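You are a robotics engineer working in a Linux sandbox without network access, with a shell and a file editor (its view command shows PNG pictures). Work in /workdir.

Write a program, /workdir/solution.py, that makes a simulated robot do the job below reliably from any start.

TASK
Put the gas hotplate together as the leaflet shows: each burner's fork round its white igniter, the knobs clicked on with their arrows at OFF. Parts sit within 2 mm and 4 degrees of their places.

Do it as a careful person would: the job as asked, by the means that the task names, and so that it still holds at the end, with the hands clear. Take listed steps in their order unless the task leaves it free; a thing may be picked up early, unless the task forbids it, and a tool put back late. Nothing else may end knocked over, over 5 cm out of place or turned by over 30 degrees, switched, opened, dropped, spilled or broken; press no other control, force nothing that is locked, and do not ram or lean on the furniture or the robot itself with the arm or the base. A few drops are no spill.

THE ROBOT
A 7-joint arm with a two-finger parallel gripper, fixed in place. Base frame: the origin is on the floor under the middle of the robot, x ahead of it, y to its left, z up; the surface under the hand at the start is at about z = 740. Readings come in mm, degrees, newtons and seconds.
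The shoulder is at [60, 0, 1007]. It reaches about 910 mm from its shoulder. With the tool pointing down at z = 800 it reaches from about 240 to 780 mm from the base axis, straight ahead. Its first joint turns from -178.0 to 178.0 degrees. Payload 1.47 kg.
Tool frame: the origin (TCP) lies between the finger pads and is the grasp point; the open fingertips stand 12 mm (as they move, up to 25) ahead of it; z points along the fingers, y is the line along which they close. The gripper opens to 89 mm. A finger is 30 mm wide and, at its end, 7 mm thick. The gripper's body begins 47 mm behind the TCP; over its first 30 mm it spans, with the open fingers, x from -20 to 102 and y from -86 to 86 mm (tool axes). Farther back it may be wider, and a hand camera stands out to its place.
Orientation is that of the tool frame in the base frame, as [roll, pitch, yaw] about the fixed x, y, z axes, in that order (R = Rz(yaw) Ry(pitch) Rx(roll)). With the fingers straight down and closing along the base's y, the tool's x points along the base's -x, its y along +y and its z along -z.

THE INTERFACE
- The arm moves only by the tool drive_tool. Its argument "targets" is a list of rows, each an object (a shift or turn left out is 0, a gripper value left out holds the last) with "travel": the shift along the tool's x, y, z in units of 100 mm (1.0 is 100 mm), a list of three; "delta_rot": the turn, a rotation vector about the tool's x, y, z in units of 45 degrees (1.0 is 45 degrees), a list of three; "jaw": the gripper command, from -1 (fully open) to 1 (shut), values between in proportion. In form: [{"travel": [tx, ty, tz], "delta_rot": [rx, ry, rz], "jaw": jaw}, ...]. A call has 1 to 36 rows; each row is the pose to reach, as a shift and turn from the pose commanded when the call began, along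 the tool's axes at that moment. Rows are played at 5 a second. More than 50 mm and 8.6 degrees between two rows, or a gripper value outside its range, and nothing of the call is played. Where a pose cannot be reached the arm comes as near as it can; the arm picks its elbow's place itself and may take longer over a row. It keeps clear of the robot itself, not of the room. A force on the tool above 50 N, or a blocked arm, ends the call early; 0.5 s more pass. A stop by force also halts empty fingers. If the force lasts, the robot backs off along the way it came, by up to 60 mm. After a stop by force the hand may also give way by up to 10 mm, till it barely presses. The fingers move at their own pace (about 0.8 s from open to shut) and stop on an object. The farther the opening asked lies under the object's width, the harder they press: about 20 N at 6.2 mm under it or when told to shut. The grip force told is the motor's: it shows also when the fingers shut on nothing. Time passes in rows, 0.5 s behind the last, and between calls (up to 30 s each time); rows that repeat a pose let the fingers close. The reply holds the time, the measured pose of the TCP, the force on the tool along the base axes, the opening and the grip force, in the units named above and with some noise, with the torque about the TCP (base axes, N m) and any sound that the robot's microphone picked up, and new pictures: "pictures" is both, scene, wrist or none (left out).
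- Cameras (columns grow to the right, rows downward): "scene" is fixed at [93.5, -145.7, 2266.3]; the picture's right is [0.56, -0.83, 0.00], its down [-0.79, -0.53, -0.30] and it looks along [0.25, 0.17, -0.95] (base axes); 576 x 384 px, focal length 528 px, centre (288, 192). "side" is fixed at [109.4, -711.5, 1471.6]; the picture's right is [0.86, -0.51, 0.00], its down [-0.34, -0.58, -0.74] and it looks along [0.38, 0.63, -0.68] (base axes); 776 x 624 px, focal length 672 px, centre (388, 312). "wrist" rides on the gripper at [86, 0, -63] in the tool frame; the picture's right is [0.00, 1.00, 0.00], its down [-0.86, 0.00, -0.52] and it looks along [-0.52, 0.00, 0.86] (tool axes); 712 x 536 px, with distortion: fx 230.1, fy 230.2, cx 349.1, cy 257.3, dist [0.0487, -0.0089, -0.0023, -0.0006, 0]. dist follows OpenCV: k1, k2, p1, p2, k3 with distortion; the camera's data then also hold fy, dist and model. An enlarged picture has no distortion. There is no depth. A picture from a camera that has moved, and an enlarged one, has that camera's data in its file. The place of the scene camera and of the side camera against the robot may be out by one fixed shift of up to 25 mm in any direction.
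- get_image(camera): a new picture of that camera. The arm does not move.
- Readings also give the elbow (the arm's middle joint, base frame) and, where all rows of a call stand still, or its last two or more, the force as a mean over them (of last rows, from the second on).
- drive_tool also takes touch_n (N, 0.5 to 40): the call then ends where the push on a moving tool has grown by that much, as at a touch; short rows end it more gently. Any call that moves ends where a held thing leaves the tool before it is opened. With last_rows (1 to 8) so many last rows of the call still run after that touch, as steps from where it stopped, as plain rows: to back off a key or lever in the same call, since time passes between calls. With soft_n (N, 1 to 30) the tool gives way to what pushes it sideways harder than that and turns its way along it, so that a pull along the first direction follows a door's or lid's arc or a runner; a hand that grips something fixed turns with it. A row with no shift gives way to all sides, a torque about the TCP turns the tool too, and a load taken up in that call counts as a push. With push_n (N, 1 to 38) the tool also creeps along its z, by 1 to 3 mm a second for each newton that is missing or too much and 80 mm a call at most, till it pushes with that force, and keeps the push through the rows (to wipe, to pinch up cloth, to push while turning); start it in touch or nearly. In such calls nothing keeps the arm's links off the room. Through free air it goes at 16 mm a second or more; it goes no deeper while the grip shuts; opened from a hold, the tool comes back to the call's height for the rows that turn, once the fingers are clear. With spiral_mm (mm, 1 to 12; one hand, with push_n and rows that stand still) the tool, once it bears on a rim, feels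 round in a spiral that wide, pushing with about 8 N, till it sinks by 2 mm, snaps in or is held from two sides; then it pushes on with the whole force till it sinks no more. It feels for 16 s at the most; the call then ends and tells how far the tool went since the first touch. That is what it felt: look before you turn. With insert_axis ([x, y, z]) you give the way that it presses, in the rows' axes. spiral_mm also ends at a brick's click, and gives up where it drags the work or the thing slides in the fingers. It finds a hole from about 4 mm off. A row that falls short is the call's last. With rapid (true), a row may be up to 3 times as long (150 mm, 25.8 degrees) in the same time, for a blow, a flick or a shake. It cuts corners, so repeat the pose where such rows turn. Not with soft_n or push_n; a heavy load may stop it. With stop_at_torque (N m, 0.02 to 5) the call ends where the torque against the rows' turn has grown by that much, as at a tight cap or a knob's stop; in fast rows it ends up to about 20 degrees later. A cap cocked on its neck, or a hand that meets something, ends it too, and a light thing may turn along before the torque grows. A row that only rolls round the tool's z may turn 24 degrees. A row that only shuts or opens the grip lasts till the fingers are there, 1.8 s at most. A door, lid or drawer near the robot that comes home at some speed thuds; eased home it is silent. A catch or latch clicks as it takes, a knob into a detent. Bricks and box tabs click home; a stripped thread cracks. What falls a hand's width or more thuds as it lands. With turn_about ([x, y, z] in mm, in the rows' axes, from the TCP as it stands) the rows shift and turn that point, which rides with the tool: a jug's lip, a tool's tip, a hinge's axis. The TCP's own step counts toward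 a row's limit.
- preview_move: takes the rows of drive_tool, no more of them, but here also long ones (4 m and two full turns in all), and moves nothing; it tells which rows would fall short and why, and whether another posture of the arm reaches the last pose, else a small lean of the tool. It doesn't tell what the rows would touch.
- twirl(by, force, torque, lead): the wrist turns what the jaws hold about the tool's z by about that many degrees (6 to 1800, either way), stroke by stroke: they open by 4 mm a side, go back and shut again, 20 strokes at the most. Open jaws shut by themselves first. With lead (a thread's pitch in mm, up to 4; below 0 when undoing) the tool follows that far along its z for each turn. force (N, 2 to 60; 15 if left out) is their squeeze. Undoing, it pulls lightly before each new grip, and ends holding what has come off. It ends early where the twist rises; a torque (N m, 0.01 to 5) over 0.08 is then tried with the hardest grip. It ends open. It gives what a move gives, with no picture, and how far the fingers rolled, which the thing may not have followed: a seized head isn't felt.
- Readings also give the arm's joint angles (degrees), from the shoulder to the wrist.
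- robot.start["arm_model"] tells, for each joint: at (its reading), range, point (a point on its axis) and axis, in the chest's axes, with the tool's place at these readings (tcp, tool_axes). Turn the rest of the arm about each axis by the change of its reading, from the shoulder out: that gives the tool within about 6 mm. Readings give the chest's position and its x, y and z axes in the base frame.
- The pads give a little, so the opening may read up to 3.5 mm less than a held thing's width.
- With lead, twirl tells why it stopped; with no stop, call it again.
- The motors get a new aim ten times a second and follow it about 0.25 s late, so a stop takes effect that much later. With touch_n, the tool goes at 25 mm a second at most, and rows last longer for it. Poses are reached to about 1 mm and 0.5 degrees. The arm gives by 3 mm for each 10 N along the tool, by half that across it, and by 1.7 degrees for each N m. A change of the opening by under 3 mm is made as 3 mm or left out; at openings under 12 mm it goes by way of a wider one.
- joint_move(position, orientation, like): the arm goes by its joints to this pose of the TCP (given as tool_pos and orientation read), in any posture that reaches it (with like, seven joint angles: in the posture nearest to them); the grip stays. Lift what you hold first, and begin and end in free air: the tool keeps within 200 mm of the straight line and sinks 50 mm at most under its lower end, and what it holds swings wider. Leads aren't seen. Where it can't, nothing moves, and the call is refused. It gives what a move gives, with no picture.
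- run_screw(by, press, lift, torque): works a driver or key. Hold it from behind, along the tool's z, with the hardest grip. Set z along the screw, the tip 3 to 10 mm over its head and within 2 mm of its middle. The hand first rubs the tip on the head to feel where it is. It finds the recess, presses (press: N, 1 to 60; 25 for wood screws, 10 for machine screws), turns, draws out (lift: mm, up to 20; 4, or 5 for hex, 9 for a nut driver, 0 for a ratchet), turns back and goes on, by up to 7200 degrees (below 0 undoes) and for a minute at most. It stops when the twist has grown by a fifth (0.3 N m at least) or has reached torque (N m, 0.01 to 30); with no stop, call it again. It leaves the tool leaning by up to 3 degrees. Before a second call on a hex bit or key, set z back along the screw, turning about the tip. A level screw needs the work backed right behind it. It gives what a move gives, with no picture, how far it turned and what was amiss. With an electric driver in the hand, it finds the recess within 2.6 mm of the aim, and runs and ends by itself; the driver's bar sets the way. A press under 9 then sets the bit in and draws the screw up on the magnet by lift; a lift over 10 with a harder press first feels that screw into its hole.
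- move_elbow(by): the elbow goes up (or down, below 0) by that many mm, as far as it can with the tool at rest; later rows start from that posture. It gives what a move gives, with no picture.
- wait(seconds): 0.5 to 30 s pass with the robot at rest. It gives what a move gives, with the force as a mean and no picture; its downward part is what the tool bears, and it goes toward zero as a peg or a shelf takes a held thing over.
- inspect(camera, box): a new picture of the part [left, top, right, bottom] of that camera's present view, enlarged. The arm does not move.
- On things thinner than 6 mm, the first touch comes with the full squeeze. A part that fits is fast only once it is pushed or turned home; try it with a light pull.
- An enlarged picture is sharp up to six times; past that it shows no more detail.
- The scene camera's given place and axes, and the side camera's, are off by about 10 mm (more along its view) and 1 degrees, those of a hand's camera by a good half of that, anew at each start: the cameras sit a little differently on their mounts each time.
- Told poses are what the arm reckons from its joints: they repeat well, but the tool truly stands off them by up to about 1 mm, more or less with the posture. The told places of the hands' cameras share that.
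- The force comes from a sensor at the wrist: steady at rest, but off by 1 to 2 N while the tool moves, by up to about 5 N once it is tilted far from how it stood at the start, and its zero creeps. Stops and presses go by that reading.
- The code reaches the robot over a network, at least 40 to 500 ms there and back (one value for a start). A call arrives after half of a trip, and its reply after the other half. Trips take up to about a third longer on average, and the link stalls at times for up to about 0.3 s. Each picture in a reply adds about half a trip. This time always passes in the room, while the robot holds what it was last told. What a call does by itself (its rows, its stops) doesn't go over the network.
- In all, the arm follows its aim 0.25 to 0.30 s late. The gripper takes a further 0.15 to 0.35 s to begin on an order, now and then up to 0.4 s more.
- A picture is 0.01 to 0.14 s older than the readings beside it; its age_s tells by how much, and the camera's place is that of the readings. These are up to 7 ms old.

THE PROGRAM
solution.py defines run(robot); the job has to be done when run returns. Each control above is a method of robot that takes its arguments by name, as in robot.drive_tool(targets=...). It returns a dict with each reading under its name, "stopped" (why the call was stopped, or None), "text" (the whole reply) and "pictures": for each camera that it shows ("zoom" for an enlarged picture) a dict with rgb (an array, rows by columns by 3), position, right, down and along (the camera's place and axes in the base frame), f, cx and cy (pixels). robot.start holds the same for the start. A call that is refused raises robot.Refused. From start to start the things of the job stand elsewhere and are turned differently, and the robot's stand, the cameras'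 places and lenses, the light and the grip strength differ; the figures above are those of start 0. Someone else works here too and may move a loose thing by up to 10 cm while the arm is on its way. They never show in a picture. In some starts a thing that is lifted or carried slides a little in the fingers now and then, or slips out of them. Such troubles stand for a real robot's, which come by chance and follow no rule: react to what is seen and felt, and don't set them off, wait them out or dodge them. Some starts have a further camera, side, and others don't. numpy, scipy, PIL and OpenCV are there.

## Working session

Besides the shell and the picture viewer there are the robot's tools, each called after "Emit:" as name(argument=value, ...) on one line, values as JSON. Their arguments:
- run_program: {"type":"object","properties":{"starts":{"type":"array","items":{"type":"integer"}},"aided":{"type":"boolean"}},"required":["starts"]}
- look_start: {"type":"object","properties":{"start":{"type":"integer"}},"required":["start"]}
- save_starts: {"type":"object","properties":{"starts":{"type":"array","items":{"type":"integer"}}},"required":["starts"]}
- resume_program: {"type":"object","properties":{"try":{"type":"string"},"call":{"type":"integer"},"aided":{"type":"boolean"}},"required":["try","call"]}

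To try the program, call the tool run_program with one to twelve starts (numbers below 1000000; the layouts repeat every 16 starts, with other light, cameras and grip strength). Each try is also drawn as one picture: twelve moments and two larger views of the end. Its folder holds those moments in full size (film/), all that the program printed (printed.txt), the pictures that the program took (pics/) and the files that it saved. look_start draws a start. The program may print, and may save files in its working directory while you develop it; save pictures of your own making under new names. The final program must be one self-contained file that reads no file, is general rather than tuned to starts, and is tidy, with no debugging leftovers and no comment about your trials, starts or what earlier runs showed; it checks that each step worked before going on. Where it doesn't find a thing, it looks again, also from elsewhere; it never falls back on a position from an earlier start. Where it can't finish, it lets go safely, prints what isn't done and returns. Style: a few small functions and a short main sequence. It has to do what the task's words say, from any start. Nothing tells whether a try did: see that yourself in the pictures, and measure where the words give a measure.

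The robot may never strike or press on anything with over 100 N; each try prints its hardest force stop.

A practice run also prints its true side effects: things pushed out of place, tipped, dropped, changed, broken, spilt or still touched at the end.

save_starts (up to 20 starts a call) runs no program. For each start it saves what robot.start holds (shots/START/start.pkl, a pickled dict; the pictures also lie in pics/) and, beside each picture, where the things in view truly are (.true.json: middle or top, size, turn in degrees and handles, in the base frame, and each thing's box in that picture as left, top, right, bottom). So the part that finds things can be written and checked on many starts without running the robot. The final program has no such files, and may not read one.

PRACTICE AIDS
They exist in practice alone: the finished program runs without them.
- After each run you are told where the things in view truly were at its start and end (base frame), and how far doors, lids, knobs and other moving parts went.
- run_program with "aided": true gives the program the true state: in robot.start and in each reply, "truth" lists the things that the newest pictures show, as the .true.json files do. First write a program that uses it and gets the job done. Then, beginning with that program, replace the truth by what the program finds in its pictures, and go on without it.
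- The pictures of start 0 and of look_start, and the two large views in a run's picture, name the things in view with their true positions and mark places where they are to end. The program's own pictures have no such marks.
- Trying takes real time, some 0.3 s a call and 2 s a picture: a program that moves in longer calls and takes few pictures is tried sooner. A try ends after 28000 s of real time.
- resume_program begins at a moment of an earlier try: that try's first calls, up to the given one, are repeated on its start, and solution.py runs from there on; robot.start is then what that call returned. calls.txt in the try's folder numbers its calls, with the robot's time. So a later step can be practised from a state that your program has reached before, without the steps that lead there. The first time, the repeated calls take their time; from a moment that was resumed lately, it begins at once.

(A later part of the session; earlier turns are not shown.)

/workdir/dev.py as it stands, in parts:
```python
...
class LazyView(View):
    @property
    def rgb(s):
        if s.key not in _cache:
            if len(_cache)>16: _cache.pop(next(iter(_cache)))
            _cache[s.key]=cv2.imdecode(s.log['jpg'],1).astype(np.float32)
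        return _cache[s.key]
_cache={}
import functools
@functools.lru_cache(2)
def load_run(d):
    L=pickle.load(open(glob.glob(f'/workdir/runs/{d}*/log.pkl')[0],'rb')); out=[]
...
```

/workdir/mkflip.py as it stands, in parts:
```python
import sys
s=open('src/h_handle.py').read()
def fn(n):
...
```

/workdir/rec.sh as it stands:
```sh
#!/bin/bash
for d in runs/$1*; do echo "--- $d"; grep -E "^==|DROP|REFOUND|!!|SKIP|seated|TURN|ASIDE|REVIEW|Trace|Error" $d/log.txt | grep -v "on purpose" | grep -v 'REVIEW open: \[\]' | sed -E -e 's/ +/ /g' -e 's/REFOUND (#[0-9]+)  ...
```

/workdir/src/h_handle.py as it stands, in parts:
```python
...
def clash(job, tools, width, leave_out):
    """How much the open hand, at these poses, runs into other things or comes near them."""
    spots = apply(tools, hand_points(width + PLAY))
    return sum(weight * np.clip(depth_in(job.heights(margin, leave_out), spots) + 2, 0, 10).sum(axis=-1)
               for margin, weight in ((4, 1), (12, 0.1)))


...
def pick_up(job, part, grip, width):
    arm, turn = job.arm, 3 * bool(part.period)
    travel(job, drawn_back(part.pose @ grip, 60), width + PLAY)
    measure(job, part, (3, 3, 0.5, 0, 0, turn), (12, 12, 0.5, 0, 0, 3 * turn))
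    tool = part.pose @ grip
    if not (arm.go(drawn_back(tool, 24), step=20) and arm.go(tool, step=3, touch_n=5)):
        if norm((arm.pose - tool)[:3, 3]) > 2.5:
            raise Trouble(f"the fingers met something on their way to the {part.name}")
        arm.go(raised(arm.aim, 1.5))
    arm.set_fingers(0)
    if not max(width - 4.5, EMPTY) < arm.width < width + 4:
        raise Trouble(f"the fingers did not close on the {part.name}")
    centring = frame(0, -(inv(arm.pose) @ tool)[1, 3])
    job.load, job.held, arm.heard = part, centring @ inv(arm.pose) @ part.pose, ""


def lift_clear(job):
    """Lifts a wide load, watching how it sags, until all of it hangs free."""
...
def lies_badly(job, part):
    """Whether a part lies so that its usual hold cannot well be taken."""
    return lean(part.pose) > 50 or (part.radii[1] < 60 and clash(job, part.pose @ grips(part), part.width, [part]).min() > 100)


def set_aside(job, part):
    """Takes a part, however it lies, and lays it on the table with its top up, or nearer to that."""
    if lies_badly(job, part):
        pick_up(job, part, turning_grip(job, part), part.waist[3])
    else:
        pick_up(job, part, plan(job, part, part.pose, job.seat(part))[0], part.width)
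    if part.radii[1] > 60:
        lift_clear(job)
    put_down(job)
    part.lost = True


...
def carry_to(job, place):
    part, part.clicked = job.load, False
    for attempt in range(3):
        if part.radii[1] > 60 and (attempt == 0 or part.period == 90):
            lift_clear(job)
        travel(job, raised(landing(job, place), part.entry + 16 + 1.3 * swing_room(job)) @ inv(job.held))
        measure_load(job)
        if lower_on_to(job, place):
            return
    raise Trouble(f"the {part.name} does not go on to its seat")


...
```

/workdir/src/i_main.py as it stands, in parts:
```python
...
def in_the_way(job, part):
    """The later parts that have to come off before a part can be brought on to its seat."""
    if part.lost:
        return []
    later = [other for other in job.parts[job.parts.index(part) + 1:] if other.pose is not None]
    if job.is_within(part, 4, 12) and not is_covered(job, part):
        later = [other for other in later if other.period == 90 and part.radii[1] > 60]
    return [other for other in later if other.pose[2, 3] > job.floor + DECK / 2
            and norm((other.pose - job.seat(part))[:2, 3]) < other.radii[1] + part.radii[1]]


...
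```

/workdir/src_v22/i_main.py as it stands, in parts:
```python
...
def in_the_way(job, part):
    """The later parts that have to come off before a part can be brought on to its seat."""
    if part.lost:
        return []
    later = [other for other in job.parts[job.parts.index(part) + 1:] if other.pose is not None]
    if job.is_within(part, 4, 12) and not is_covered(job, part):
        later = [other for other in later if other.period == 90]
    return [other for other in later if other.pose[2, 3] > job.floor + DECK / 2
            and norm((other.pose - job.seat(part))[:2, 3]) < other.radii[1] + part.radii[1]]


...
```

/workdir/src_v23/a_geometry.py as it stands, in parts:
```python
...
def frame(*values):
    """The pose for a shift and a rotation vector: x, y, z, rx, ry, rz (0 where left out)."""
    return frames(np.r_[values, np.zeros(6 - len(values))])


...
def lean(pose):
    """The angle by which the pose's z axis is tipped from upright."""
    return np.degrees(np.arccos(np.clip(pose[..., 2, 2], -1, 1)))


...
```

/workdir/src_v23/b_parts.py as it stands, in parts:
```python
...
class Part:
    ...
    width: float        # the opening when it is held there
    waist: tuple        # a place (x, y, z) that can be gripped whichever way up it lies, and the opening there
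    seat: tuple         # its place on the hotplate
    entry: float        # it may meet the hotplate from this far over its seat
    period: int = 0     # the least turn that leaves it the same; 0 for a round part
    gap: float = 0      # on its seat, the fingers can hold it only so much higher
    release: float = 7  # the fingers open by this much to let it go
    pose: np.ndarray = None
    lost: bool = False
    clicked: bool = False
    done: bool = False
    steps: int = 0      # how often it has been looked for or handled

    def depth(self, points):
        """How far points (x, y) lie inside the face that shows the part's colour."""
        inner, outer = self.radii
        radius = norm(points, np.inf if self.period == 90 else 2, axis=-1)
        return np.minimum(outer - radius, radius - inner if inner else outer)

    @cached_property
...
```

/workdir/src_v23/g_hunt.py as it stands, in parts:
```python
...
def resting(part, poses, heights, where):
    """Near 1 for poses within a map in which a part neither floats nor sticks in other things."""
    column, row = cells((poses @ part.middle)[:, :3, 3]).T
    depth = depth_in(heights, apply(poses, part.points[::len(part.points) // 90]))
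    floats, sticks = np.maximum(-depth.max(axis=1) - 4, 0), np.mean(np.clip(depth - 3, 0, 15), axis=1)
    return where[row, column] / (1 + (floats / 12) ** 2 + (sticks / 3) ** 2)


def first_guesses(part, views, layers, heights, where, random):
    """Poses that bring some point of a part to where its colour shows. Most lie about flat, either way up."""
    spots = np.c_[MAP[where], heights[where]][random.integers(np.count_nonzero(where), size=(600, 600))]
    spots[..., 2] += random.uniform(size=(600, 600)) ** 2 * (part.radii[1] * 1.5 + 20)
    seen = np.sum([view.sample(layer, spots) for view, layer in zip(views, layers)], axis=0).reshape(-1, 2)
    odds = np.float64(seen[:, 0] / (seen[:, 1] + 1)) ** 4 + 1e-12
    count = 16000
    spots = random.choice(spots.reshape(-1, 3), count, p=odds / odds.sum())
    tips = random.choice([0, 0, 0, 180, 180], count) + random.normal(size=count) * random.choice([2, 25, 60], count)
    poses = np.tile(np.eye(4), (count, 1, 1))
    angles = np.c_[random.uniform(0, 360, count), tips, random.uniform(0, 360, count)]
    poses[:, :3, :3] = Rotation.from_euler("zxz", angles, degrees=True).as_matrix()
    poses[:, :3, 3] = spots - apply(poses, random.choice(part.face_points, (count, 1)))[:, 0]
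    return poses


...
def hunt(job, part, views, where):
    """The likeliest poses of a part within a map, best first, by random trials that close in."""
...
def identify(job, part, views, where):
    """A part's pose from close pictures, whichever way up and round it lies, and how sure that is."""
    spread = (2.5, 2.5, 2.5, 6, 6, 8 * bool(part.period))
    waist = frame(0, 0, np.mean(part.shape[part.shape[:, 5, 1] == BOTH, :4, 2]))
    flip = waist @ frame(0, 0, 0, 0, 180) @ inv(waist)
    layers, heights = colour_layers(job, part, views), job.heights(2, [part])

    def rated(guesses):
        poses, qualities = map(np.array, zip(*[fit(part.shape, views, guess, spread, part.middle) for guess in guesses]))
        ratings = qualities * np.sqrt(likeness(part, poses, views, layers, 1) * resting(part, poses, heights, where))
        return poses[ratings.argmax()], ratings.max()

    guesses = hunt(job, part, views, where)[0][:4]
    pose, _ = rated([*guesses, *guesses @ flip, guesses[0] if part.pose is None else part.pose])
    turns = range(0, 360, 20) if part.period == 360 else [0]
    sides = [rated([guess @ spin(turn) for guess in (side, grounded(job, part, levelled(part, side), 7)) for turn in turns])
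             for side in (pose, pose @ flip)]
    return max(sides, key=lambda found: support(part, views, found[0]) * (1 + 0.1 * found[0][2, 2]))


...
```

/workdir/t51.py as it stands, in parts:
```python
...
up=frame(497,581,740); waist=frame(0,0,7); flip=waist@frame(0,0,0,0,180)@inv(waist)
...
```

```bash
cd /workdir && export OMP_NUM_THREADS=1 OPENBLAS_NUM_THREADS=1; cp -r src src_v23b; ./rec.sh 032 170; python t48.py 032; cat dbg/log.py; cat dbg/nudge.py
```

```text
--- runs/032_start213

 SPOIL inner burner disc!! pick_up the fingers met something on their way to disc
 SPOIL black ring cap
 SPOIL small burner disc R[small burner disc] OK
--- runs/032_start216

 inner flame crown BAD [ 0.8 1.2 0.2 0.2 -0.2 -0. ] OK
 inner burner disc BAD [ 0.4 1.6 0. 0.2 -0.2 -0. ] OK
 SPOIL inner burner disc!! pick_up the fingers met something on their way to disc
 SPOIL black ring cap
 SPOIL small burner disc R[small burner disc] OK
--- runs/032_start226

 large drip ring!! best_fit is not where it should be F#33(496,579,754) [-0.7 -1.1 0.5] tilt 180/0 R[large drip ring] T 30 roll -85 A tool 79 roll -84 part lean 70 drop -
--- runs/032_start238

 inner flame crown!! travel @ 18 slip F#81(489,315,738) [-0.3 -1.1 -1. ] tilt 0/0 R[inner flame crown] T 20 roll 48 A tool 19 roll 79 part lean 1 drop -0 F#128(344,416,73
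 large flame ring BAD [ 1. 1. 0.1 -0.4 0.7 -0. ]!! pick_up the fingers met something on their way to ring F#199(458,181,824) [-0. 0.3 -1.5] tilt 1/0 R[large flame ring]
 inner burner disc BAD [-0.7 1.7 -0. 0.1 -0.3 -0. ] OK
 small burner disc BAD [ 1.3 0.8 -0. -0.3 -0.3 0. ] OK R[inner burner disc]
 SPOIL inner burner disc!! pick_up the fingers met something on their way to disc
 SPOIL black ring cap!! pick_up the fingers met something on their way to cap
 SPOIL small burner disc
--- runs/032_start239

 small burner disc OK R[inner burner disc]
 SPOIL inner burner disc!! pick_up the fingers met something on their way to disc
 SPOIL black ring cap
 SPOIL small burner disc R[black ring cap, small burner disc]
 black ring cap!! pick_up the fingers did not close on cap F#409(460,190,836) [-1. -0.1 0.8] tilt 0/0 R[black ring cap, small burner disc]
--- runs/032_start240

 small burner disc OK R[inner burner disc]
 SPOIL inner burner disc!! pick_up the fingers met something on their way to disc
 SPOIL black ring cap
 SPOIL small burner disc
032_start213 yaw  0.04 [-0.1  0.6 -0.1  0.8]  worst 2.0 black ring cap, 1.6 large grate
032_start216 yaw  0.06 [-0.3 -0.9 -0.3 -0.6]  worst 1.5 large grate, 1.4 small flame ring
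runs/032_start226 no knobs
032_start238 yaw -0.25 [-0.4  0.8 -0.4 -0.3] -> [-1.   0.  -1.  -0.8]  worst 1.9 small grate, 1.5 inner flame crown
032_start239 yaw  0.09 [-0.5 -0.5 -0.5 -0.1]  worst 1.3 large grate, 1.0 inner burner disc
032_start240 yaw -0.04 [-0.2  0.3 -0.2  0.2]  worst 1.7 large flame ring, 1.7 black ring cap


import pickle, traceback
np.set_printoptions(precision=1,suppress=True,linewidth=200)
_N=[0]; _G=globals(); _L=[]; _T=[]; _J=[None]; _ctx=['']
def _say(*a): _T.append(' '.join(str(x) for x in a))
def _wrap(name,after=None,tag=True):
    if name not in _G: return
    f=_G[name]
    def g(*a,**k):
        old=_ctx[0]
        if tag: _ctx[0]=name
        try: r=f(*a,**k)
        except Trouble as t:
            if not hasattr(t,'said'): t.said=1; _say('!!',name,t)
            raise
        finally: _ctx[0]=old
        if after: after(r,*a,**k)
        return r
    _G[name]=g
_look=Eye.look
class _Spy:
    def __init__(s,r): s.r=r; s.last={}
    def __getattr__(s,k): return getattr(s.r,k)
    def inspect(s,**k):
        s.last=s.r.inspect(**k); return s.last
def _true(pose,name):
    t=[t for t in _L[_N[0]]['truth'] or [] if t['name']==name]
    if not t: return None,None
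    h={'drip':7,'large burner body':15.6,'small burner body':14.5,'crown':10.5,'flame ring':8.5,'disc':7,'cap':7,'grate':33.8,'knob':13.6}
    c=apply(pose,[(0,-6.05*('body' in name),[v for k,v in h.items() if k in name][0])])[0]
    return min(t,key=lambda t:norm(c-t['centre'])),c
def _truth(pose,name):
    t,c=_true(pose,name); tilt=np.degrees(np.arccos(np.clip(pose[2,2],-1,1)))
    if not t: return 'tilt %.0f'%tilt
    return 'ERR %s tilt %.0f/%s'%(c-t['centre'],tilt,t.get('tilt'))+(' yaw %.1f'%wrap(heading(pose)-t['yaw'],90) if any(k in name for k in('body','knob','grate')) else '')
def look(self,points=None):
    v=_look(self,points); v.n=len(_L); j=_J[0]
    _L.append(dict(tag=_ctx[0],jpg=cv2.imencode('.png',v.rgb.astype(np.uint8))[1],focal=v.focal,centre=v.centre,tool=v.tool,width=v.width,told=self.told_mount,mount=self.mount,fits=[],truth=self.robot.last.get('truth'),time=self.robot.last.get('time'),
       base=j.base if j else None,part=_J[1] if len(_J)>1 else None,table_colour=v.table_colour,parts=[(p.pose,p.done,p.lost) for p in j.parts] if j else None,index=_J[2] if j else None,held=j.held if j else None))
    return v
Eye.look=look
_fit=fit
def fit(shape,views,pose,spread,pivot=np.eye(4)):
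    r=_fit(shape,views,pose,spread,pivot); _N[0]=views[-1].n; _L[views[-1].n]['fits'].append(dict(views=len(views),prior=pose,pose=r[0],q=r[1],spread=spread,pivot=pivot,n=len(shape))); return r
def _best(pose,name):
    f=min(_L[_N[0]]['fits'],key=lambda f:norm(f['pose']-pose)); _L[_N[0]]['chosen']=f
    return '#%d q%.2f s%g d%s'%(_N[0],f['q'],max(f['spread'][:5]),values_of(inv(f['prior']@f['pivot'])@f['pose']@f['pivot']))+' '+_truth(pose,name)
_play=Arm.play
def play(self,poses,opening=None,**o):
    ok=_play(self,poses,opening,**o); r=self.reply
    extra={k:v for k,v in r.items() if k not in('stopped','text','time','tool_pos','orientation','ft_force','torque','width','gripper_force','joint angles','elbow','chest position','chest axes','pictures','truth')}
    extra={k:v for k,v in extra.items() if not k.startswith(('joints allow','mean','stopped in','stops so'))}
    st=(r['stopped'] or '').replace('stopped in row','@').replace(': the force on the tool changed by as much as was asked',' TOUCH').split('; the commanded')[0]
    _say('   .',_ctx[0],len(poses),{k:v for k,v in o.items() if k!='insert_axis'} or '',opening,'ok' if ok else 'NO',r['tool_pos'],'e',self.pose[:3,3]-poses[-1][:3,3],'F',r['ft_force'],'w',r['width'],'G',r['gripper_force'],'J',np.round(r['joint angles']).astype(int),st,extra or '','t',r['time'])
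    return ok
Arm.play=play
_re=Arm.raise_elbow
def _re2(self):
    e=self.reply['elbow']; _re(self); _say('  elbow',e,self.reply['elbow'],np.round(self.reply['joint angles']),self.reply['stopped'],self.pose[:3,3]-self.aim[:3,3])
Arm.raise_elbow=_re2
_wrap('best_fit',lambda r,p,*a,**k:_say('  fit',_ctx[0],p.name if _ctx[0]=='review' else '',_best(r,p.name),r[:3,3]),False)
_wrap('plan',lambda r,j,p,s,*a,**k:_ctx[0]=='put_on' and _say('  plan tilt %.0f roll %.0f -> %.0f cost %.0f'%(180-lean(r[0]),wrist_roll(s@r[0]),wrist_roll(r[1]@r[0]),r[2]),k or ''),False)
_wrap('handy_place',lambda r,j,p:_say('  handy',r[:2,3]-p.pose[:2,3],'%.0f'%wrap(heading(r)-heading(p.pose))))
_wrap('carry_to',lambda r,j,p,*a:_say('  down',values_of(inv(p)@j.arm.pose@j.held)))
_wrap('put_on',lambda r,j,p:_say('  seated',is_seated(j,p),values_of(inv(j.nearest_seat(p))@p.pose)))
_wrap('untwist',lambda r,j:_say('  untwist',np.round(j.arm.reply['joint angles']),j.arm.reply['stopped']))
_wrap('identify',lambda r,j,p,*a:_say('  cand #%d'%(len(_L)-1),r[0][:3,3],'r %.2f'%r[1],_truth(r[0],p.name)))
_wrap('find_again',lambda r,j,p:_say('  REFOUND #%d'%(len(_L)-1),p.pose[:3,3],_truth(p.pose,p.name)))
_wrap('measure_hotplate',lambda r,j,*a:_say('base',values_of(j.base),values_of(inv(j.eye.told_mount)@j.eye.mount)))
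_wrap('check_hotplate',lambda r,j:_say('  hotplate',values_of(j.base),[('%.2f'%f['q'],values_of(inv(f['prior']@f['pivot'])@f['pose']@f['pivot'])[[0,1,5]]) for f in _L[-1]['fits']]))
_wrap('anchored',lambda r,j,v,p:_say('  anchor q%.2f'%_L[-1]['fits'][-1]['q'],values_of(inv(_L[-1]['fits'][-1]['prior']@_L[-1]['fits'][-1]['pivot'])@_L[-1]['fits'][-1]['pose']@_L[-1]['fits'][-1]['pivot'])[[0,1,2,5]]))
_wrap('review',lambda r,j:_say('  REVIEW open:',[p.name for p in j.parts[:max([k for k,p in enumerate(j.parts) if p.steps])+1] if not p.done]))
_wrap('turning_grip',lambda r,j,p:_say('  TURN grip tool lean %.0f roll %.0f'%(180-lean(p.pose@r),wrist_roll(p.pose@r))))
_wrap('free_place',lambda r,j:_say('  ASIDE',r[:3,3],'tool %.0f roll %.0f part lean %.0f drop %.0f'%(180-lean(r),wrist_roll(r),lean(r@j.held),apply(r@j.held,j.load.points)[:,2].min()-j.floor)))
_wrap('find_parts',lambda r,j,*a:_say('found',[None if p.pose is None else p.pose[:2,3].round().astype(int).tolist() for p in j.parts]))
for _n in('travel','pick_up','let_go','press_home','look_over_table','make_handy','measure','measure_turn','measure_load','swing_level','put_down','lift_clear','set_aside'): _wrap(_n)
_advance=advance
def advance(j,p,b):
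    if _J[2:]!=[j.parts.index(p)]: _say('==',p.name)
    _J[:]=[j,p.name,j.parts.index(p)]; return _advance(j,p,b)
_run=run
def run(robot):
    try: _run(_Spy(robot))
    except Exception: print(traceback.format_exc()); _say(traceback.format_exc())
    pickle.dump(_L,open('log.pkl','wb')); open('log.txt','w').write('\n'.join(_T)+'\n')


def _run(robot):
    job = Job(robot)
    survey(job)
    assemble(job, job.parts[:10])
    assemble(job, job.parts)
    print('assembled')
    for k, d in ((7, (1.5, 1.5)), (8, (-1.6, 1.2)), (9, (0, -2.3))):
        part = job.parts[k]
        _say('== SPOIL', part.name); _J[:] = [job, part.name, k]
        try:
            grip, place, cost = plan(job, part, part.pose, job.nearest_seat(part), lifted=False)
            print(part.name, 'cost', round(cost))
            pick_up(job, part, grip, part.width)
            job.arm.go(frame(*d) @ job.arm.aim, step=1, touch_n=8)
            let_go(job)
        except Trouble as t:
            print('spoil', t)
    review(job)
    print('open', [p.name for p in job.parts if not p.done])
    assemble(job, job.parts)
    print('again')
```

```bash
cd /workdir && for d in runs/032_*; do echo $d; grep -i anchor $d/log.txt | awk '{print}' | cut -c1-80 | tr '\n' ';' | cut -c1-2400; echo; done; cat t48.py
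```

```text
runs/032_start213
  anchor q0.86 [ 0.1  0.1 -0.4  0. ];  anchor q0.86 [-0.   0.2 -0.5  0. ];  anchor q0.85 [ 0.3 -0.1 -0.5 -0. ];  anchor q0.86 [ 0.3 -0.2 -0.4  0. ];  anchor q0.87 [ 0.1  0.1 -0.1 -0. ];  anchor q0.86 [ 0.1  0.  -0.6 -0. ];  anchor q0.87 [ 0.1 -0.2 -0.5  0. ];  anchor q0.84 [ 0.   0.1 -0.3 -0. ];  anchor q0.88 [ 0.  -0.  -0.4  0.1];  anchor q0.84 [ 0.2  0.  -0.3 -0. ];  anchor q0.85 [-0.   0.1 -0.2 -0. ];  anchor q0.84 [ 0.2 -0.1 -0.5  0.1];  anchor q0.89 [ 0.1  0.2 -0.3 -0. ];  anchor q0.86 [-0.   0.2 -0.3 -0. ];  anchor q0.86 [ 0.1  0.1 -0.6 -0. ];  anchor q0.88 [ 0.3 -0.1 -0.3  0. ];  anchor q0.86 [ 0.1  0.1 -0.5  0.1];  anchor q0.72 [-0.   0.  -0.2  0. ];  anchor q0.63 [ 0.2  0.  -0.5  0. ];  anchor q0.63 [ 0.3 -0.2 -0.   0. ];  anchor q0.67 [ 0.2 -0.  -0.2  0.1];  anchor q0.63 [-0.   0.1  0.1  0. ];  anchor q0.64 [-0.  -0.1 -0.1  0. ];  anchor q0.71 [-0.4 -0.4 -0.3  0.1];  anchor q0.73 [-0.2 -0.2 -0.2  0.1];  anchor q0.73 [-0.6 -0.3 -0.2  0.1];  anchor q0.69 [-0.2 -0.3 -0.4  0.1];  anchor q0.74 [-0.5 -0.2  0.1  0. ];  anchor q0.74 [-0.4 -0.4  0.1  0.1];  anchor q0.72 [ 0.2  0.  -0.1  0. ];  anchor q0.66 [-0.2  0.  -0.2  0. ];  anchor q0.67 [ 0.1  0.1 -0.1  0. ];  anchor q0.66 [-0.  -0.1 -0.4  0. ];  anchor q0.67 [ 0.1 -0.3 -0.1  0. ];  anchor q0.67 [ 0.2 -0.1 -0.   0. ];  anchor q0.66 [ 0.1 -0.3 -0.5  0. ];  anchor q0.64 [ 0.1 -0.  -0.2  0. ];  anchor q0.64 [-0.1  0.  -0.1  0.1];  anchor q0.70 [-0.3 -0.1 -0.3  0. ];  anchor q0.72 [-0.5 -0.2  0.3  0. ];  anchor q0.73 [-0.2 -0.5  0.   0.1];  anchor q0.71 [-0.4 -0.  -0.1  0.1];  anchor q0.66 [-0.1 -0.  -0.1  0. ];  anchor q0.67 [-0.2  0.2 -0.   0. ];  anchor q0.65 [-0.2  0.2 -0.3  0. ];  anchor q0.64 [ 0.1  0.1 -0.1  0. ];  anchor q0.67 [-0.1  0.1 -0.2  0. ];  anchor q0.61 [-0.4 -0.8 -0.6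  0. ];  anchor q0.65 [ 0.1  0.  -0.1  0.1];  anchor q0.65 [ 0.1 -0.3 -0.4  0. ];  anchor q0.66 [ 0.1 -0.1 -0.2  0.1];  anchor q0.64 [ 0.2 -0.  -0.2  0. ];  anchor q0.64 [ 0.  -0.2  0.1  0.1];  anchor q0.64 [ 0.  -0.3 -0.1  0. ];  anchor q0.64 [ 0.1 -0.  -0.2  0. ];  anchor q0.63 [-0.1 -0.2 -0.2  0. ];  anchor q0.64 [ 0.1 -0.3 -0.2  0. ];  anchor q0.70 [-0.1 -0.2 -0.5  0. ];  anchor q0.72 [-0.4 -0.3  0.1  0.1];  anchor q0.73 [-0.4 -0.5 -0.2  0.1];  anchor q0.71 [-0.4 -0.1 -0.4  0.1];  anchor q0.68 [ 0.   0.2 -0.2  0. ];  anchor q0.68 [-0.  -0.1 -0.3  0. ];  anchor q0.64 [-0.   0.1 -0.2  0.1];  anchor q0.61 [ 0.2  0.1 -0.2  

runs/032_start216
  anchor q0.82 [ 0.8  0.  -0.6  0. ];  anchor q0.85 [-0.1 -0.  -0.3  0. ];  anchor q0.83 [ 0.5  0.3 -0.6  0. ];  anchor q0.83 [-0.   0.  -0.4  0. ];  anchor q0.83 [ 0.5  0.2 -0.3  0. ];  anchor q0.83 [ 0.3  0.  -0.8  0. ];  anchor q0.87 [ 0.7 -0.1 -0.2 -0. ];  anchor q0.81 [ 0.5  0.2 -0.4  0. ];  anchor q0.82 [ 0.6  0.1 -0.4  0. ];  anchor q0.85 [ 0.1 -0.   0.   0. ];  anchor q0.80 [ 0.4  0.1 -0.4 -0. ];  anchor q0.79 [ 0.1  0.1 -0.5  0. ];  anchor q0.84 [ 0.5  0.1 -0.2 -0. ];  anchor q0.81 [ 0.4  0.2 -0.3  0. ];  anchor q0.83 [ 0.5  0.2 -0.5  0. ];  anchor q0.83 [ 0.   0.1 -0.3 -0. ];  anchor q0.83 [ 0.3 -0.1 -0.5 -0. ];  anchor q0.80 [ 0.6  0.2 -0.4 -0. ];  anchor q0.80 [ 0.3 -0.1 -0.4 -0. ];  anchor q0.84 [-0.1  0.  -0.6  0. ];  anchor q0.85 [-0.1  0.1 -0.2  0. ];  anchor q0.73 [ 0.6  0.3 -0.2 -0. ];  anchor q0.70 [-0.   0.1 -0.2  0. ];  anchor q0.79 [ 0.6  0.4 -0.1 -0. ];  anchor q0.68 [ 0.5  0.2 -0.1  0. ];  anchor q0.76 [-0.2  0.1 -0.3  0.1];  anchor q0.75 [ 0.6  0.4 -0.2  0. ];  anchor q0.67 [ 0.4  0.1 -0.4  0. ];  anchor q0.77 [ 0.1  0.  -0.4  0.1];  anchor q0.70 [ 0.3  0.2 -0.3  0. ];  anchor q0.65 [ 0.2  0.1 -0.2  0. ];  anchor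 q0.63 [ 0.5  0.1 -0.3  0. ];  anchor q0.65 [ 0.5  0.3 -0.4  0. ];  anchor q0.70 [ 0.4 -0.1 -0.3  0. ];  anchor q0.69 [ 0.1  0.2 -0.2  0. ];  anchor q0.68 [ 0.3  0.  -0.4  0. ];  anchor q0.79 [ 0.6  0.3 -0.4  0. ];  anchor q0.66 [ 0.4 -0.  -0.3  0. ];  anchor q0.75 [ 0.1  0.2 -0.4  0.1];  anchor q0.69 [ 0.3  0.2 -0.2  0. ];  anchor q0.62 [ 0.8 -0.1 -0.  -0. ];  anchor q0.66 [ 0.4  0.  -0.3  0. ];  anchor q0.67 [ 0.4  0.1 -0.2  0. ];  anchor q0.70 [-0.1  0.2 -0.3  0. ];  anchor q0.70 [-0.1  0.1 -0.1  0. ];  anchor q0.70 [-0.2  0.  -0.1  0. ];  anchor q0.67 [-0.1 -0.4 -0.2  0. ];  anchor q0.68 [-0.  -0.2 -0.4  0. ];  anchor q0.69 [-0.1 -0.  -0.2  0. ];  anchor q0.77 [ 0.5  0.4 -0.4 -0. ];  anchor q0.67 [ 0.5  0.2 -0.2  0. ];  anchor q0.75 [-0.   0.  -0.3  0.1];  anchor q0.70 [ 0.4  0.2 -0.2  0. ];  anchor q0.64 [ 0.5  0.3 -0.3  0. ];  anchor q0.67 [ 0.6 -0.1 -0.2  0. ];  anchor q0.64 [ 0.2  0.1 -0.5  0. ];  anchor q0.65 [ 0.8  0.1  0.  -0. ];  anchor q0.67 [ 0.6 -0.1 -0.4  0. ];  anchor q0.72 [ 0.  -0.1 -0.4  0. ];  anchor q0.68 [ 0.1  0.  -0.3  0. ];  anchor q0.71 [ 0.   0.  -0.5  0. ];

runs/032_start226

runs/032_start238
  anchor q0.82 [-0.2 -1.4 -1.   0. ];  anchor q0.85 [ 0.2 -1.4 -0.9  0. ];  anchor q0.87 [ 0.  -0.8 -0.8 -0. ];  anchor q0.87 [ 0.  -0.4 -0.5  0. ];  anchor q0.83 [ 0.   0.2 -0.6  0. ];  anchor q0.86 [-0.4 -0.5 -0.7  0. ];  anchor q0.86 [ 0.4 -0.5 -1.1 -0. ];  anchor q0.82 [ 0.8 -0.6 -1.2 -0. ];  anchor q0.88 [ 0.7 -0.4 -1.  -0.1];  anchor q0.85 [ 0.6 -0.6 -1.1 -0. ];  anchor q0.84 [ 0.6  0.3 -0.7 -0. ];  anchor q0.86 [ 0.3  0.3 -0.6 -0. ];  anchor q0.83 [ 0.6 -0.5 -1.2 -0.1];  anchor q0.86 [ 1.  -0.7 -1.1 -0. ];  anchor q0.87 [ 0.6 -0.  -1.1 -0.1];  anchor q0.83 [ 0.5 -0.6 -1.1 -0. ];  anchor q0.86 [ 0.4  0.4 -0.5 -0. ];  anchor q0.85 [ 0.2 -0.  -0.6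 -0. ];  anchor q0.84 [ 0.4 -0.6 -1.1 -0. ];  anchor q0.85 [ 0.5 -0.6 -1.4 -0. ];  anchor q0.79 [ 0.5 -0.6 -1.3 -0. ];  anchor q0.86 [ 0.7 -0.2 -0.8 -0.1];  anchor q0.83 [ 0.7 -0.7 -0.9 -0. ];  anchor q0.83 [ 0.7 -0.5 -1.1 -0. ];  anchor q0.88 [ 0.6 -0.4 -1.  -0.1];  anchor q0.83 [ 0.5 -0.8 -1.2 -0. ];  anchor q0.79 [ 0.5 -0.7 -1.1 -0. ];  anchor q0.86 [ 0.2 -0.2 -1.  -0. ];  anchor q0.87 [ 0.4  0.1 -0.7 -0. ];  anchor q0.86 [ 0.3  0.5 -0.7 -0. ];  anchor q0.86 [-0.1  0.2 -0.7 -0. ];  anchor q0.82 [ 0.4 -0.7 -1.2 -0. ];  anchor q0.77 [ 0.7 -0.4 -1.2 -0. ];  anchor q0.86 [ 0.3 -0.3 -1.  -0. ];  anchor q0.83 [ 0.3 -0.6 -1.1  0. ];  anchor q0.80 [ 0.5 -0.7 -1.2  0. ];  anchor q0.85 [ 0.   0.5 -0.4 -0. ];  anchor q0.82 [ 0.3  0.4 -0.7 -0.1];  anchor q0.82 [ 0.3  0.8 -0.7 -0. ];  anchor q0.86 [ 0.2  0.5 -0.5 -0. ];  anchor q0.82 [ 0.8 -0.6 -1.  -0. ];  anchor q0.85 [ 0.9 -0.6 -0.9 -0. ];  anchor q0.88 [ 0.7 -0.4 -1.  -0.1];  anchor q0.84 [ 0.2 -0.5 -1.1 -0. ];  anchor q0.80 [ 0.9 -0.4 -1.2 -0. ];  anchor q0.85 [ 0.3 -0.3 -0.9 -0. ];  anchor q0.84 [ 0.4 -0.6 -1.2 -0. ];  anchor q0.85 [ 0.6  0.2 -0.6 -0.1];  anchor q0.84 [ 0.1  0.3 -0.6 -0. ];  anchor q0.82 [ 0.2 -0.8 -1.1  0. ];  anchor q0.82 [ 0.6 -0.9 -1.1 -0. ];  anchor q0.88 [ 0.9 -0.5 -1.2  0. ];  anchor q0.84 [ 1.  -0.2 -1.  -0.1];  anchor q0.83 [ 0.3 -0.5 -1.2  0. ];  anchor q0.81 [ 0.2 -0.5 -1.1 -0. ];  anchor q0.86 [ 0.4  0.2 -0.7 -0. ];  anchor q0.83 [ 0.3  0.4 -0.5 -0. ];  anchor q0.70 [ 0.3 -0.6 -1.1 -0. ];  anchor q0.61 [ 0.6 -0.6 -1.1 -0.1];  anchor q0.68 [ 0.5 -0.3 -0.9 -0.1];  anchor q0.66 [ 0.1  0.1 -0.1 -0. ];  anchor q0.63 [ 0.5  0.2 -0.4 -0. ];  anchor q0.67 [ 0.3  0.5 -0.8 -0. ];  anchor q0.74 [ 0.7 -0.8 -1.5 -0.1];  anchor q0.66 [ 0.  -0.3 -0.6 -

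runs/032_start239
  anchor q0.83 [ 0.1  0.1 -0.   0. ];  anchor q0.85 [ 0.1 -0.  -0.3  0. ];  anchor q0.82 [ 0.3  0.  -0.4  0. ];  anchor q0.87 [ 0.  -0.2 -0.4  0.1];  anchor q0.82 [ 0.  -0.1 -0.2  0. ];  anchor q0.85 [ 0.3 -0.1 -0.5  0. ];  anchor q0.87 [-0.1 -0.2 -0.6  0. ];  anchor q0.83 [ 0.1  0.3 -0.2  0. ];  anchor q0.84 [ 0.2  0.1 -0.4  0. ];  anchor q0.88 [ 0.3 -0.  -0.2  0.1];  anchor q0.84 [ 0.1  0.  -0.4  0. ];  anchor q0.81 [ 0.1 -0.1 -0.   0. ];  anchor q0.86 [ 0.2  0.5 -0.2  0. ];  anchor q0.83 [ 0.3  0.1 -0.3  0. ];  anchor q0.81 [ 0.3 -0.1 -0.4  0. ];  anchor q0.86 [-0.2 -0.1 -0.4  0.1];  anchor q0.85 [ 0.1  0.2 -0.3  0. ];  anchor q0.82 [ 0.1  0.  -0.2  0. ];  anchor q0.83 [ 0.1 -0.1 -0.4  0. ];  anchor q0.83 [ 0.   0.1 -0.3  0. ];  anchor q0.82 [ 0.3 -0.1 -0.5  0. ];  anchor q0.87 [ 0.1 -0.1 -0.6  0. ];  anchor q0.86 [ 0.2 -0.3 -0.4  0.1];  anchor q0.75 [ 0.   0.1 -0.3  0.1];  anchor q0.63 [-0.   0.4 -0.2  0. ];  anchor q0.71 [-0.   0.  -0.2  0. ];  anchor q0.67 [ 0.2 -0.4 -0.4  0. ];  anchor q0.65 [-0.3  0.  -0.3  0.1];  anchor q0.59 [ 0.  -0.4 -0.3  0.1];  anchor q0.72 [ 0.   0.3 -0.1  0.1];  anchor q0.77 [ 0.3 -0.  -0.2  0. ];  anchor q0.73 [ 0.4 -0.  -0.3  0. ];  anchor q0.73 [ 0.2  0.2 -0.5  0.1];  anchor q0.78 [ 0.3  0.1 -0.3 -0. ];  anchor q0.74 [ 0.5 -0.1 -0.3 -0. ];  anchor q0.72 [-0.2 -0.1 -0.2  0.1];  anchor q0.68 [0.1 0.3 0.1 0. ];  anchor q0.71 [ 0.   0.1 -0.2  0.1];  anchor q0.71 [ 0.3 -0.  -0.3  0. ];  anchor q0.63 [-0.1  0.  -0.2  0.1];  anchor q0.67 [ 0.1  0.1 -0.1  0. ];  anchor q0.71 [-0.  -0.1 -0.5  0. ];  anchor q0.65 [0.4 0.  0.  0. ];  anchor q0.70 [-0.  -0.2 -0.5  0. ];  anchor q0.72 [ 0.1  0.4 -0.4  0.1];  anchor q0.74 [ 0.2  0.1 -0.1 -0. ];  anchor q0.73 [ 0.3 -0.3 -0.1  0. ];  anchor q0.71 [-0.1 -0.  -0.1  0.1];  anchor q0.69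 [0.1 0.2 0.  0. ];  anchor q0.63 [-0.1 -0.  -0.   0.1];  anchor q0.64 [ 0.2  0.  -0.1  0. ];  anchor q0.66 [ 0.   0.2 -0.   0. ];  anchor q0.62 [-0.2  0.1 -0.4  0.1];  anchor q0.66 [ 0.3 -0.  -0.2  0. ];  anchor q0.73 [-0.  -0.  -0.1  0. ];  anchor q0.63 [-0.4  0.   0.1  0.1];  anchor q0.67 [ 0.2  0.3 -0.   0. ];  anchor q0.69 [-0.1 -0.2 -0.3  0. ];  anchor q0.68 [ 0.2 -0.1 -0.4  0. ];  anchor q0.65 [-0.1 -0.  -0.4  0.1];  anchor q0.60 [-0.  -0.3 -0.5  0.1];  anchor q0.69 [-0.  -0.  -0.4  0. ];  anchor q0.74 [ 0.1  0.2 -0.3  0. ];  anchor q0.79 [ 0.3  0.2 -0.3 -0. ];  anchor q0.74 [ 0.2 -0.3 -0.2  0. ];  ancho

runs/032_start240
  anchor q0.86 [ 0.1 -0.1 -0.3 -0. ];  anchor q0.82 [-0.4 -0.1 -0.5  0. ];  anchor q0.79 [ 0.3  0.1 -0.7 -0. ];  anchor q0.82 [-0.2 -0.2 -0.  -0. ];  anchor q0.86 [-0.1  0.  -0.3 -0. ];  anchor q0.84 [-0.3  0.  -0.2  0. ];  anchor q0.84 [-0.1  0.3 -0.5 -0. ];  anchor q0.86 [-0.1  0.3 -0.4  0. ];  anchor q0.85 [-0.4 -0.1 -0.2 -0. ];  anchor q0.84 [-0.   0.1 -0.5  0. ];  anchor q0.85 [-0.1  0.1 -0.3 -0. ];  anchor q0.82 [-0.  -0.1 -0.   0. ];  anchor q0.87 [ 0.   0.1 -0.3 -0. ];  anchor q0.80 [-0.1  0.2 -0.6  0. ];  anchor q0.80 [ 0.1  0.1 -0.5  0. ];  anchor q0.73 [ 0.2  0.1 -0.5  0. ];  anchor q0.85 [-0.   0.1 -0.7  0. ];  anchor q0.84 [-0.1 -0.3 -0.3 -0. ];  anchor q0.83 [-0.1 -0.3 -0.2 -0. ];  anchor q0.82 [ 0.1  0.  -0.6 -0. ];  anchor q0.86 [ 0.2  0.2 -0.4 -0. ];  anchor q0.81 [-0.1  0.2 -0.2 -0. ];  anchor q0.82 [-0.1  0.2 -0.6  0. ];  anchor q0.86 [ 0.  -0.1 -0.4  0. ];  anchor q0.86 [-0.3 -0.1 -0.2 -0. ];  anchor q0.68 [-0.1  0.3 -0.1  0. ];  anchor q0.69 [0.  0.1 0.  0. ];  anchor q0.68 [-0.1  0.6 -0.4  0. ];  anchor q0.65 [-0.4  0.2 -0.5  0. ];  anchor q0.68 [-0.4 -0.1 -0.   0. ];  anchor q0.67 [-0.1  0.4 -0.3  0. ];  anchor q0.66 [-0.1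  0.2 -0.5  0. ];  anchor q0.68 [-0.3 -0.1  0.   0. ];  anchor q0.74 [ 0.   0.2 -0.3  0. ];  anchor q0.71 [-0.1  0.2 -0.2  0. ];  anchor q0.65 [-0.2  0.1 -0.1  0. ];  anchor q0.69 [-0.1  0.3 -0.2  0. ];  anchor q0.69 [-0.2 -0.3  0.1  0. ];  anchor q0.64 [-0.2 -0.2 -0.2  0. ];  anchor q0.67 [-0.1  0.1 -0.1  0. ];  anchor q0.66 [-0.2  0.2 -0.3  0. ];  anchor q0.64 [-0.1  0.1 -0.6  0. ];  anchor q0.70 [-0.1 -0.1 -0.2 -0. ];  anchor q0.74 [-0.1  0.5 -0.1  0. ];  anchor q0.67 [-0.4  0.4 -0.2  0. ];  anchor q0.66 [ 0.1  0.1 -0.1  0. ];  anchor q0.68 [-0.2 -0.1 -0.1  0.1];  anchor q0.63 [ 0.1  0.1 -0.2  0.1];  anchor q0.68 [ 0.   0.3 -0.1  0. ];  anchor q0.71 [ 0.   0.1 -0.1  0. ];  anchor q0.65 [-0.2 -0.1 -0.2  0. ];  anchor q0.63 [-0.1 -0.2 -0.1  0. ];  anchor q0.59 [-0.   0.2 -0.1 -0. ];  anchor q0.67 [-0.  -0.1 -0.1  0. ];

# true hotplate pose from knobs + middle; seat errors of the program; final errors of parts
from dev import *
from scipy.optimize import least_squares
MID=(110,-27.4)
def true_base(T,guess):
    hp=[t for t in T if 'hotplate' in t['name']][0]; kn=[t for t in T if 'knob' in t['name'] and abs(t['centre'][2]-817)<1.5]
    src=[MID]; dst=[hp['centre'][:2]]
    for t in kn:
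        l=apply(inv(guess),[t['centre']])[0,:2]; s=min(STEMS,key=lambda s:norm(l-s))
        if norm(l-s)<6: src.append(s); dst.append(t['centre'][:2])
    if len(src)<4: return None
    src=np.c_[src,np.zeros(len(src))]
    f=lambda v:(apply(frame(v[0],v[1],800,0,0,v[2]),src)[:,:2]-dst).ravel()
    r=least_squares(f,[*guess[:2,3],heading(guess)]); return frame(r.x[0],r.x[1],800,0,0,r.x[2])
def last_truth(V):
    return max((v.log['truth'] for v in V[-8:] if v.log['truth']),key=len)
if __name__=='__main__':
  for d in sorted(sum([glob.glob(f'runs/{r}_*') for r in sys.argv[1:]],[])):
    L=pickle.load(open(d+'/log.pkl','rb')); T=max((l['truth'] for l in L[-10:][::-1] if l['truth']),key=len)
    b0=[l['base'] for l in L if l['base'] is not None][0]; b1=L[-1]['base']
    tb=true_base(T,b1)
    if tb is None: print(d,'no knobs'); continue
    def err(b): return (apply(inv(tb)@b,[(0,0,0),(235,0,0)])[:,:2]-[(0,0),(235,0)])
    E=[]
    for t in T:
        if 'hotplate' in t['name'] or 'knob' in t['name']: continue
        l=apply(inv(tb),[t['centre']])[0,:2]+(0,6.05*('body' in t['name'])); l-=(235*(l[0]>117),0); E.append((norm(l),t['name']))
    E.sort(reverse=True)
    print(d[5:],'yaw %5.2f'%wrap(heading(b0)-heading(tb)),err(b0).ravel().round(1),*(['->',err(b1).ravel().round(1)] if not np.allclose(b0,b1) else []),' worst',', '.join('%.1f %s'%e for e in E[:2]))
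```

```bash
cd /workdir && python - <<'E'
import re
def sub(f,a,b):
    s=open(f).read(); assert s.count(a)==1,(f,a,s.count(a)); open(f,'w').write(s.replace(a,b))
sub('src/b_parts.py','''    lost: bool = False
    clicked: bool = False
''','''    lost: bool = False
    touched: bool = False
    clicked: bool = False
''')
sub('src/b_parts.py','''    def depth(self, points):''','''    @property
    def is_wide(self):
        return self.radii[1] > 60

    @property
    def may_have_toppled(self):
        """A wide part stays top up. So does one that the hand has left alone, as a rule."""
        return not self.is_wide and (self.touched or self.steps > 4)

    def depth(self, points):''')
sub('src/g_hunt.py','''    """Near 1 for poses within a map in which a part neither floats nor sticks in other things."""
''','''    """Near 1 for poses within a map in which a part can lie: it neither floats nor sticks in other things."""
''')
sub('src/g_hunt.py','''    return where[row, column] / (1 + (floats / 12) ** 2 + (sticks / 3) ** 2)
''','''    possible = where[row, column] & (part.may_have_toppled | (lean(poses) < 60))
    return possible / (1 + (floats / 12) ** 2 + (sticks / 3) ** 2)
''')
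sub('src/g_hunt.py','''    tips = random.choice([0, 0, 0, 180, 180], count) + random.normal(size=count) * random.choice([2, 25, 60], count)
''','''    flips = random.choice([0, 180 * part.may_have_toppled], count, p=[0.6, 0.4])
    tips = flips + random.normal(size=count) * random.choice([2, 25, 60], count)
''')
sub('src/g_hunt.py','''    flip = waist @ frame(0, 0, 0, 0, 180) @ inv(waist)
''','''    flips = [waist @ frame(0, 0, 0, 0, angle) @ inv(waist) for angle in {0, 180 * part.may_have_toppled}]
''')
sub('src/g_hunt.py','''    guesses = hunt(job, part, views, where)[0][:4]
    pose, _ = rated([*guesses, *guesses @ flip, guesses[0] if part.pose is None else part.pose])
''','''    guesses = [guess @ flip for guess in hunt(job, part, views, where)[0][:4] for flip in flips]
    pose, _ = rated(guesses + [guesses[0] if part.pose is None else part.pose])
''')
sub('src/g_hunt.py','''             for side in (pose, pose @ flip)]''','''             for side in pose @ flips]''')
sub('src/h_handle.py','''    tool = part.pose @ grip
    if not (arm.go''','''    tool, part.touched = part.pose @ grip, True
    if not (arm.go''')
sub('src/h_handle.py','''(part.radii[1] < 60 and clash(''','''(not part.is_wide and clash(''')
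sub('src/h_handle.py','''    if part.radii[1] > 60:
        lift_clear(job)''','''    if part.is_wide:
        lift_clear(job)''')
sub('src/h_handle.py','''if part.radii[1] > 60 and (attempt''','''if part.is_wide and (attempt''')
sub('src/i_main.py','''if other.period == 90 and part.radii[1] > 60]''','''if other.period == 90]''')
E
grep -n "radii\[1\] [<>] 60" src/*.py; cat t26.py; cat t51.py; cat dev.py; cat build.sh
```

```text
src/b_parts.py:107:        return self.radii[1] > 60
from t23 import *
def one(i):
    c,V,views,j,part,where=setup(i); t0=time.time(); t=c['truth']; views=[V[k] for k in c['close']]
    where=where&(norm(MAP-t['centre'][:2],axis=-1)<part.radii[1]+50)
    P,r=identify(j,part,views,where); d=norm(cen(part,P)-t['centre'])
    yaw=wrap(heading(P)-t['yaw'],90) if part.period and t['tilt']<10 else 0
    good=d<3.5 and abs(lean(P)-t['tilt'])<8 and abs(yaw)<5
    m='%s %d %s tilt %d | d %.1f lean %.0f yaw %.0f r %.2f | %s %.0fs'%('ok ' if good else 'BAD',i,part.name,t['tilt'],d,lean(P),yaw,r,"",time.time()-t0)
    s=[0,1]
    return good,m,s[0]/s[1],r,P
if __name__=='__main__':
    ids=[int(a) for a in sys.argv[1:]] or [i for i,c in enumerate(C) if c['close']]
    with Pool(2) as p: R=p.map(one,ids,chunksize=4)
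    pickle.dump({i:r[-1] for i,r in zip(ids,R)},open('t26.pkl','wb'))
    for g,m,ratio,r,P in R:
        if not g or ratio>.7 or r<.45 or len(sys.argv)>1: print(m)
    print(sum(r[0] for r in R),len(R))
from dev import *
V=load_run('032_start226'); views=[V[k] for k in (31,32,33)]; p=PARTS['large drip ring']
up=frame(497,581,740); waist=frame(0,0,7); flip=waist@frame(0,0,0,0,180)@inv(waist)
ims=[]
for g in (up,up@flip):
    P,q=fit(p.shape,views,g,np.array((2.5,2.5,2.5,6,6,0)),p.middle); print(values_of(P),q,support(p,views,P))
    for v in views:
        ims.append(overlay(v,p.shape,P))
        pts,ac,off,w=edge_offsets(p.shape,v,P,.8); loc=apply(inv(P),pts); key=np.c_[norm(loc[:,:2],axis=1),loc[:,2]].round(1)
        print([(tuple(k.tolist()),int((key==k).all(1).sum()),round(float((w*(abs(off)<.4))[(key==k).all(1)].mean()),2)) for k in np.unique(key,axis=0)])
cv2.imwrite('v/a.png',sheet(ims,3,2100))
import glob,json,pickle,cv2,numpy as np,types,sys
from sheet import sheet
S=types.ModuleType('S'); sys.modules['S']=S
exec(''.join(open(f).read() for f in sorted(glob.glob('/workdir/src/[a-y]*.py'))),S.__dict__)
globals().update({k:v for k,v in S.__dict__.items() if not k.startswith('__')})
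class FakeArm: width=88.7
class FakeEye:
    def __init__(s,told,mount=None): s.told_mount=told; s.mount=told if mount is None else mount; s.arm=FakeArm()
def eye_of(start):
    a=FakeArm(); S.Arm.note(a,start); return FakeEye(inv(a.pose)@told_pose(start['pictures']['wrist']))
def overlay(v,shape,pose,im=None,col=(0,255,0),gamma=1):
    if im is None: im=np.ascontiguousarray((255*(v.rgb[...,::-1]/255)**gamma).astype(np.uint8))
    P,n,f=v.edges(shape,pose); ok=v.shows(P)&f
    for u in v.pixels(P)[ok]: cv2.circle(im,(int(round(u[0]*16)),int(round(u[1]*16))),18,col,-1,cv2.LINE_AA,4)
    return im
def txt(im,t,y=22):
    cv2.putText(im,t,(4,y),0,.7,(0,0,0),4); cv2.putText(im,t,(4,y),0,.7,(0,255,255),1); return im
np.set_printoptions(precision=2,suppress=True,linewidth=170)
PARTS={p.name:p for p in leaflet_parts()}
class LazyView(View):
    @property
    def rgb(s):
        if s.key not in _cache:
            if len(_cache)>16: _cache.pop(next(iter(_cache)))
            _cache[s.key]=cv2.imdecode(s.log['jpg'],1).astype(np.float32)
        return _cache[s.key]
_cache={}
import functools
@functools.lru_cache(2)
def load_run(d):
    L=pickle.load(open(glob.glob(f'/workdir/runs/{d}*/log.pkl')[0],'rb')); out=[]
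    eye=FakeEye(L[0]['told'],L[-1]['mount'])
    for k,l in enumerate(L):
        v=LazyView.__new__(LazyView); v.key=(d,k); v.focal=l['focal']; v.centre=l['centre']; v.tool=l['tool']; v.width=l['width']; v.eye=eye
        v.table_colour=l.get('table_colour',np.array([70.,95,130])); v.log=l; v.tag=l['tag']; v.part=PARTS.get(l['part']); v.base=l['base']; v.fits=l['fits']; v.n=k; v.fit=l.get('chosen') or (max(l['fits'],key=lambda f:f['q']) if l['fits'] else None); out.append(v)
    return out
def show(V,ids,cols=4,w=2000,gamma=.8,out='v/a.png'):
    ims=[]
    for k in ids:
        v=V[k]; im=np.ascontiguousarray((255*(v.rgb[...,::-1]/255)**gamma).astype(np.uint8))
        if v.fit:
            sh=S.FITTING_EDGES if v.fit['n']==len(S.FITTING_EDGES) else v.part.shape if v.part is not None else None
            if sh is not None: overlay(v,sh,v.fit['pose'],im)
        ims.append(txt(im,'%d %s %s'%(k,v.tag,'%.2f'%v.fit['q'] if v.fit else '')))
    cv2.imwrite(out,sheet(ims,cols,w))

def fake_job(v):
    j=Job.__new__(Job); j.parts=leaflet_parts(); j.base=v.base; j.floor=v.base[2,3]-DECK; j.leaflet=np.zeros(MAP.shape[:2]); j.table=np.ones(MAP.shape[:2],np.uint8); j.load=None; j.eye=v.eye; j.random=np.random.default_rng(0)
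    for p,(pose,done,lost) in zip(j.parts,v.log.get('parts') or []): p.pose,p.done,p.lost=pose,done,lost
    return j
def true_of(v,name,near):
    t=[t for t in v.log['truth'] or [] if t['name']==name]
    return min(t,key=lambda t:norm(near[:2]-t['centre'][:2])) if t else None
#!/bin/bash
cd /workdir; cat src/[a-y]*.py "$@" > solution.py; python -m py_compile solution.py && wc -l solution.py
```

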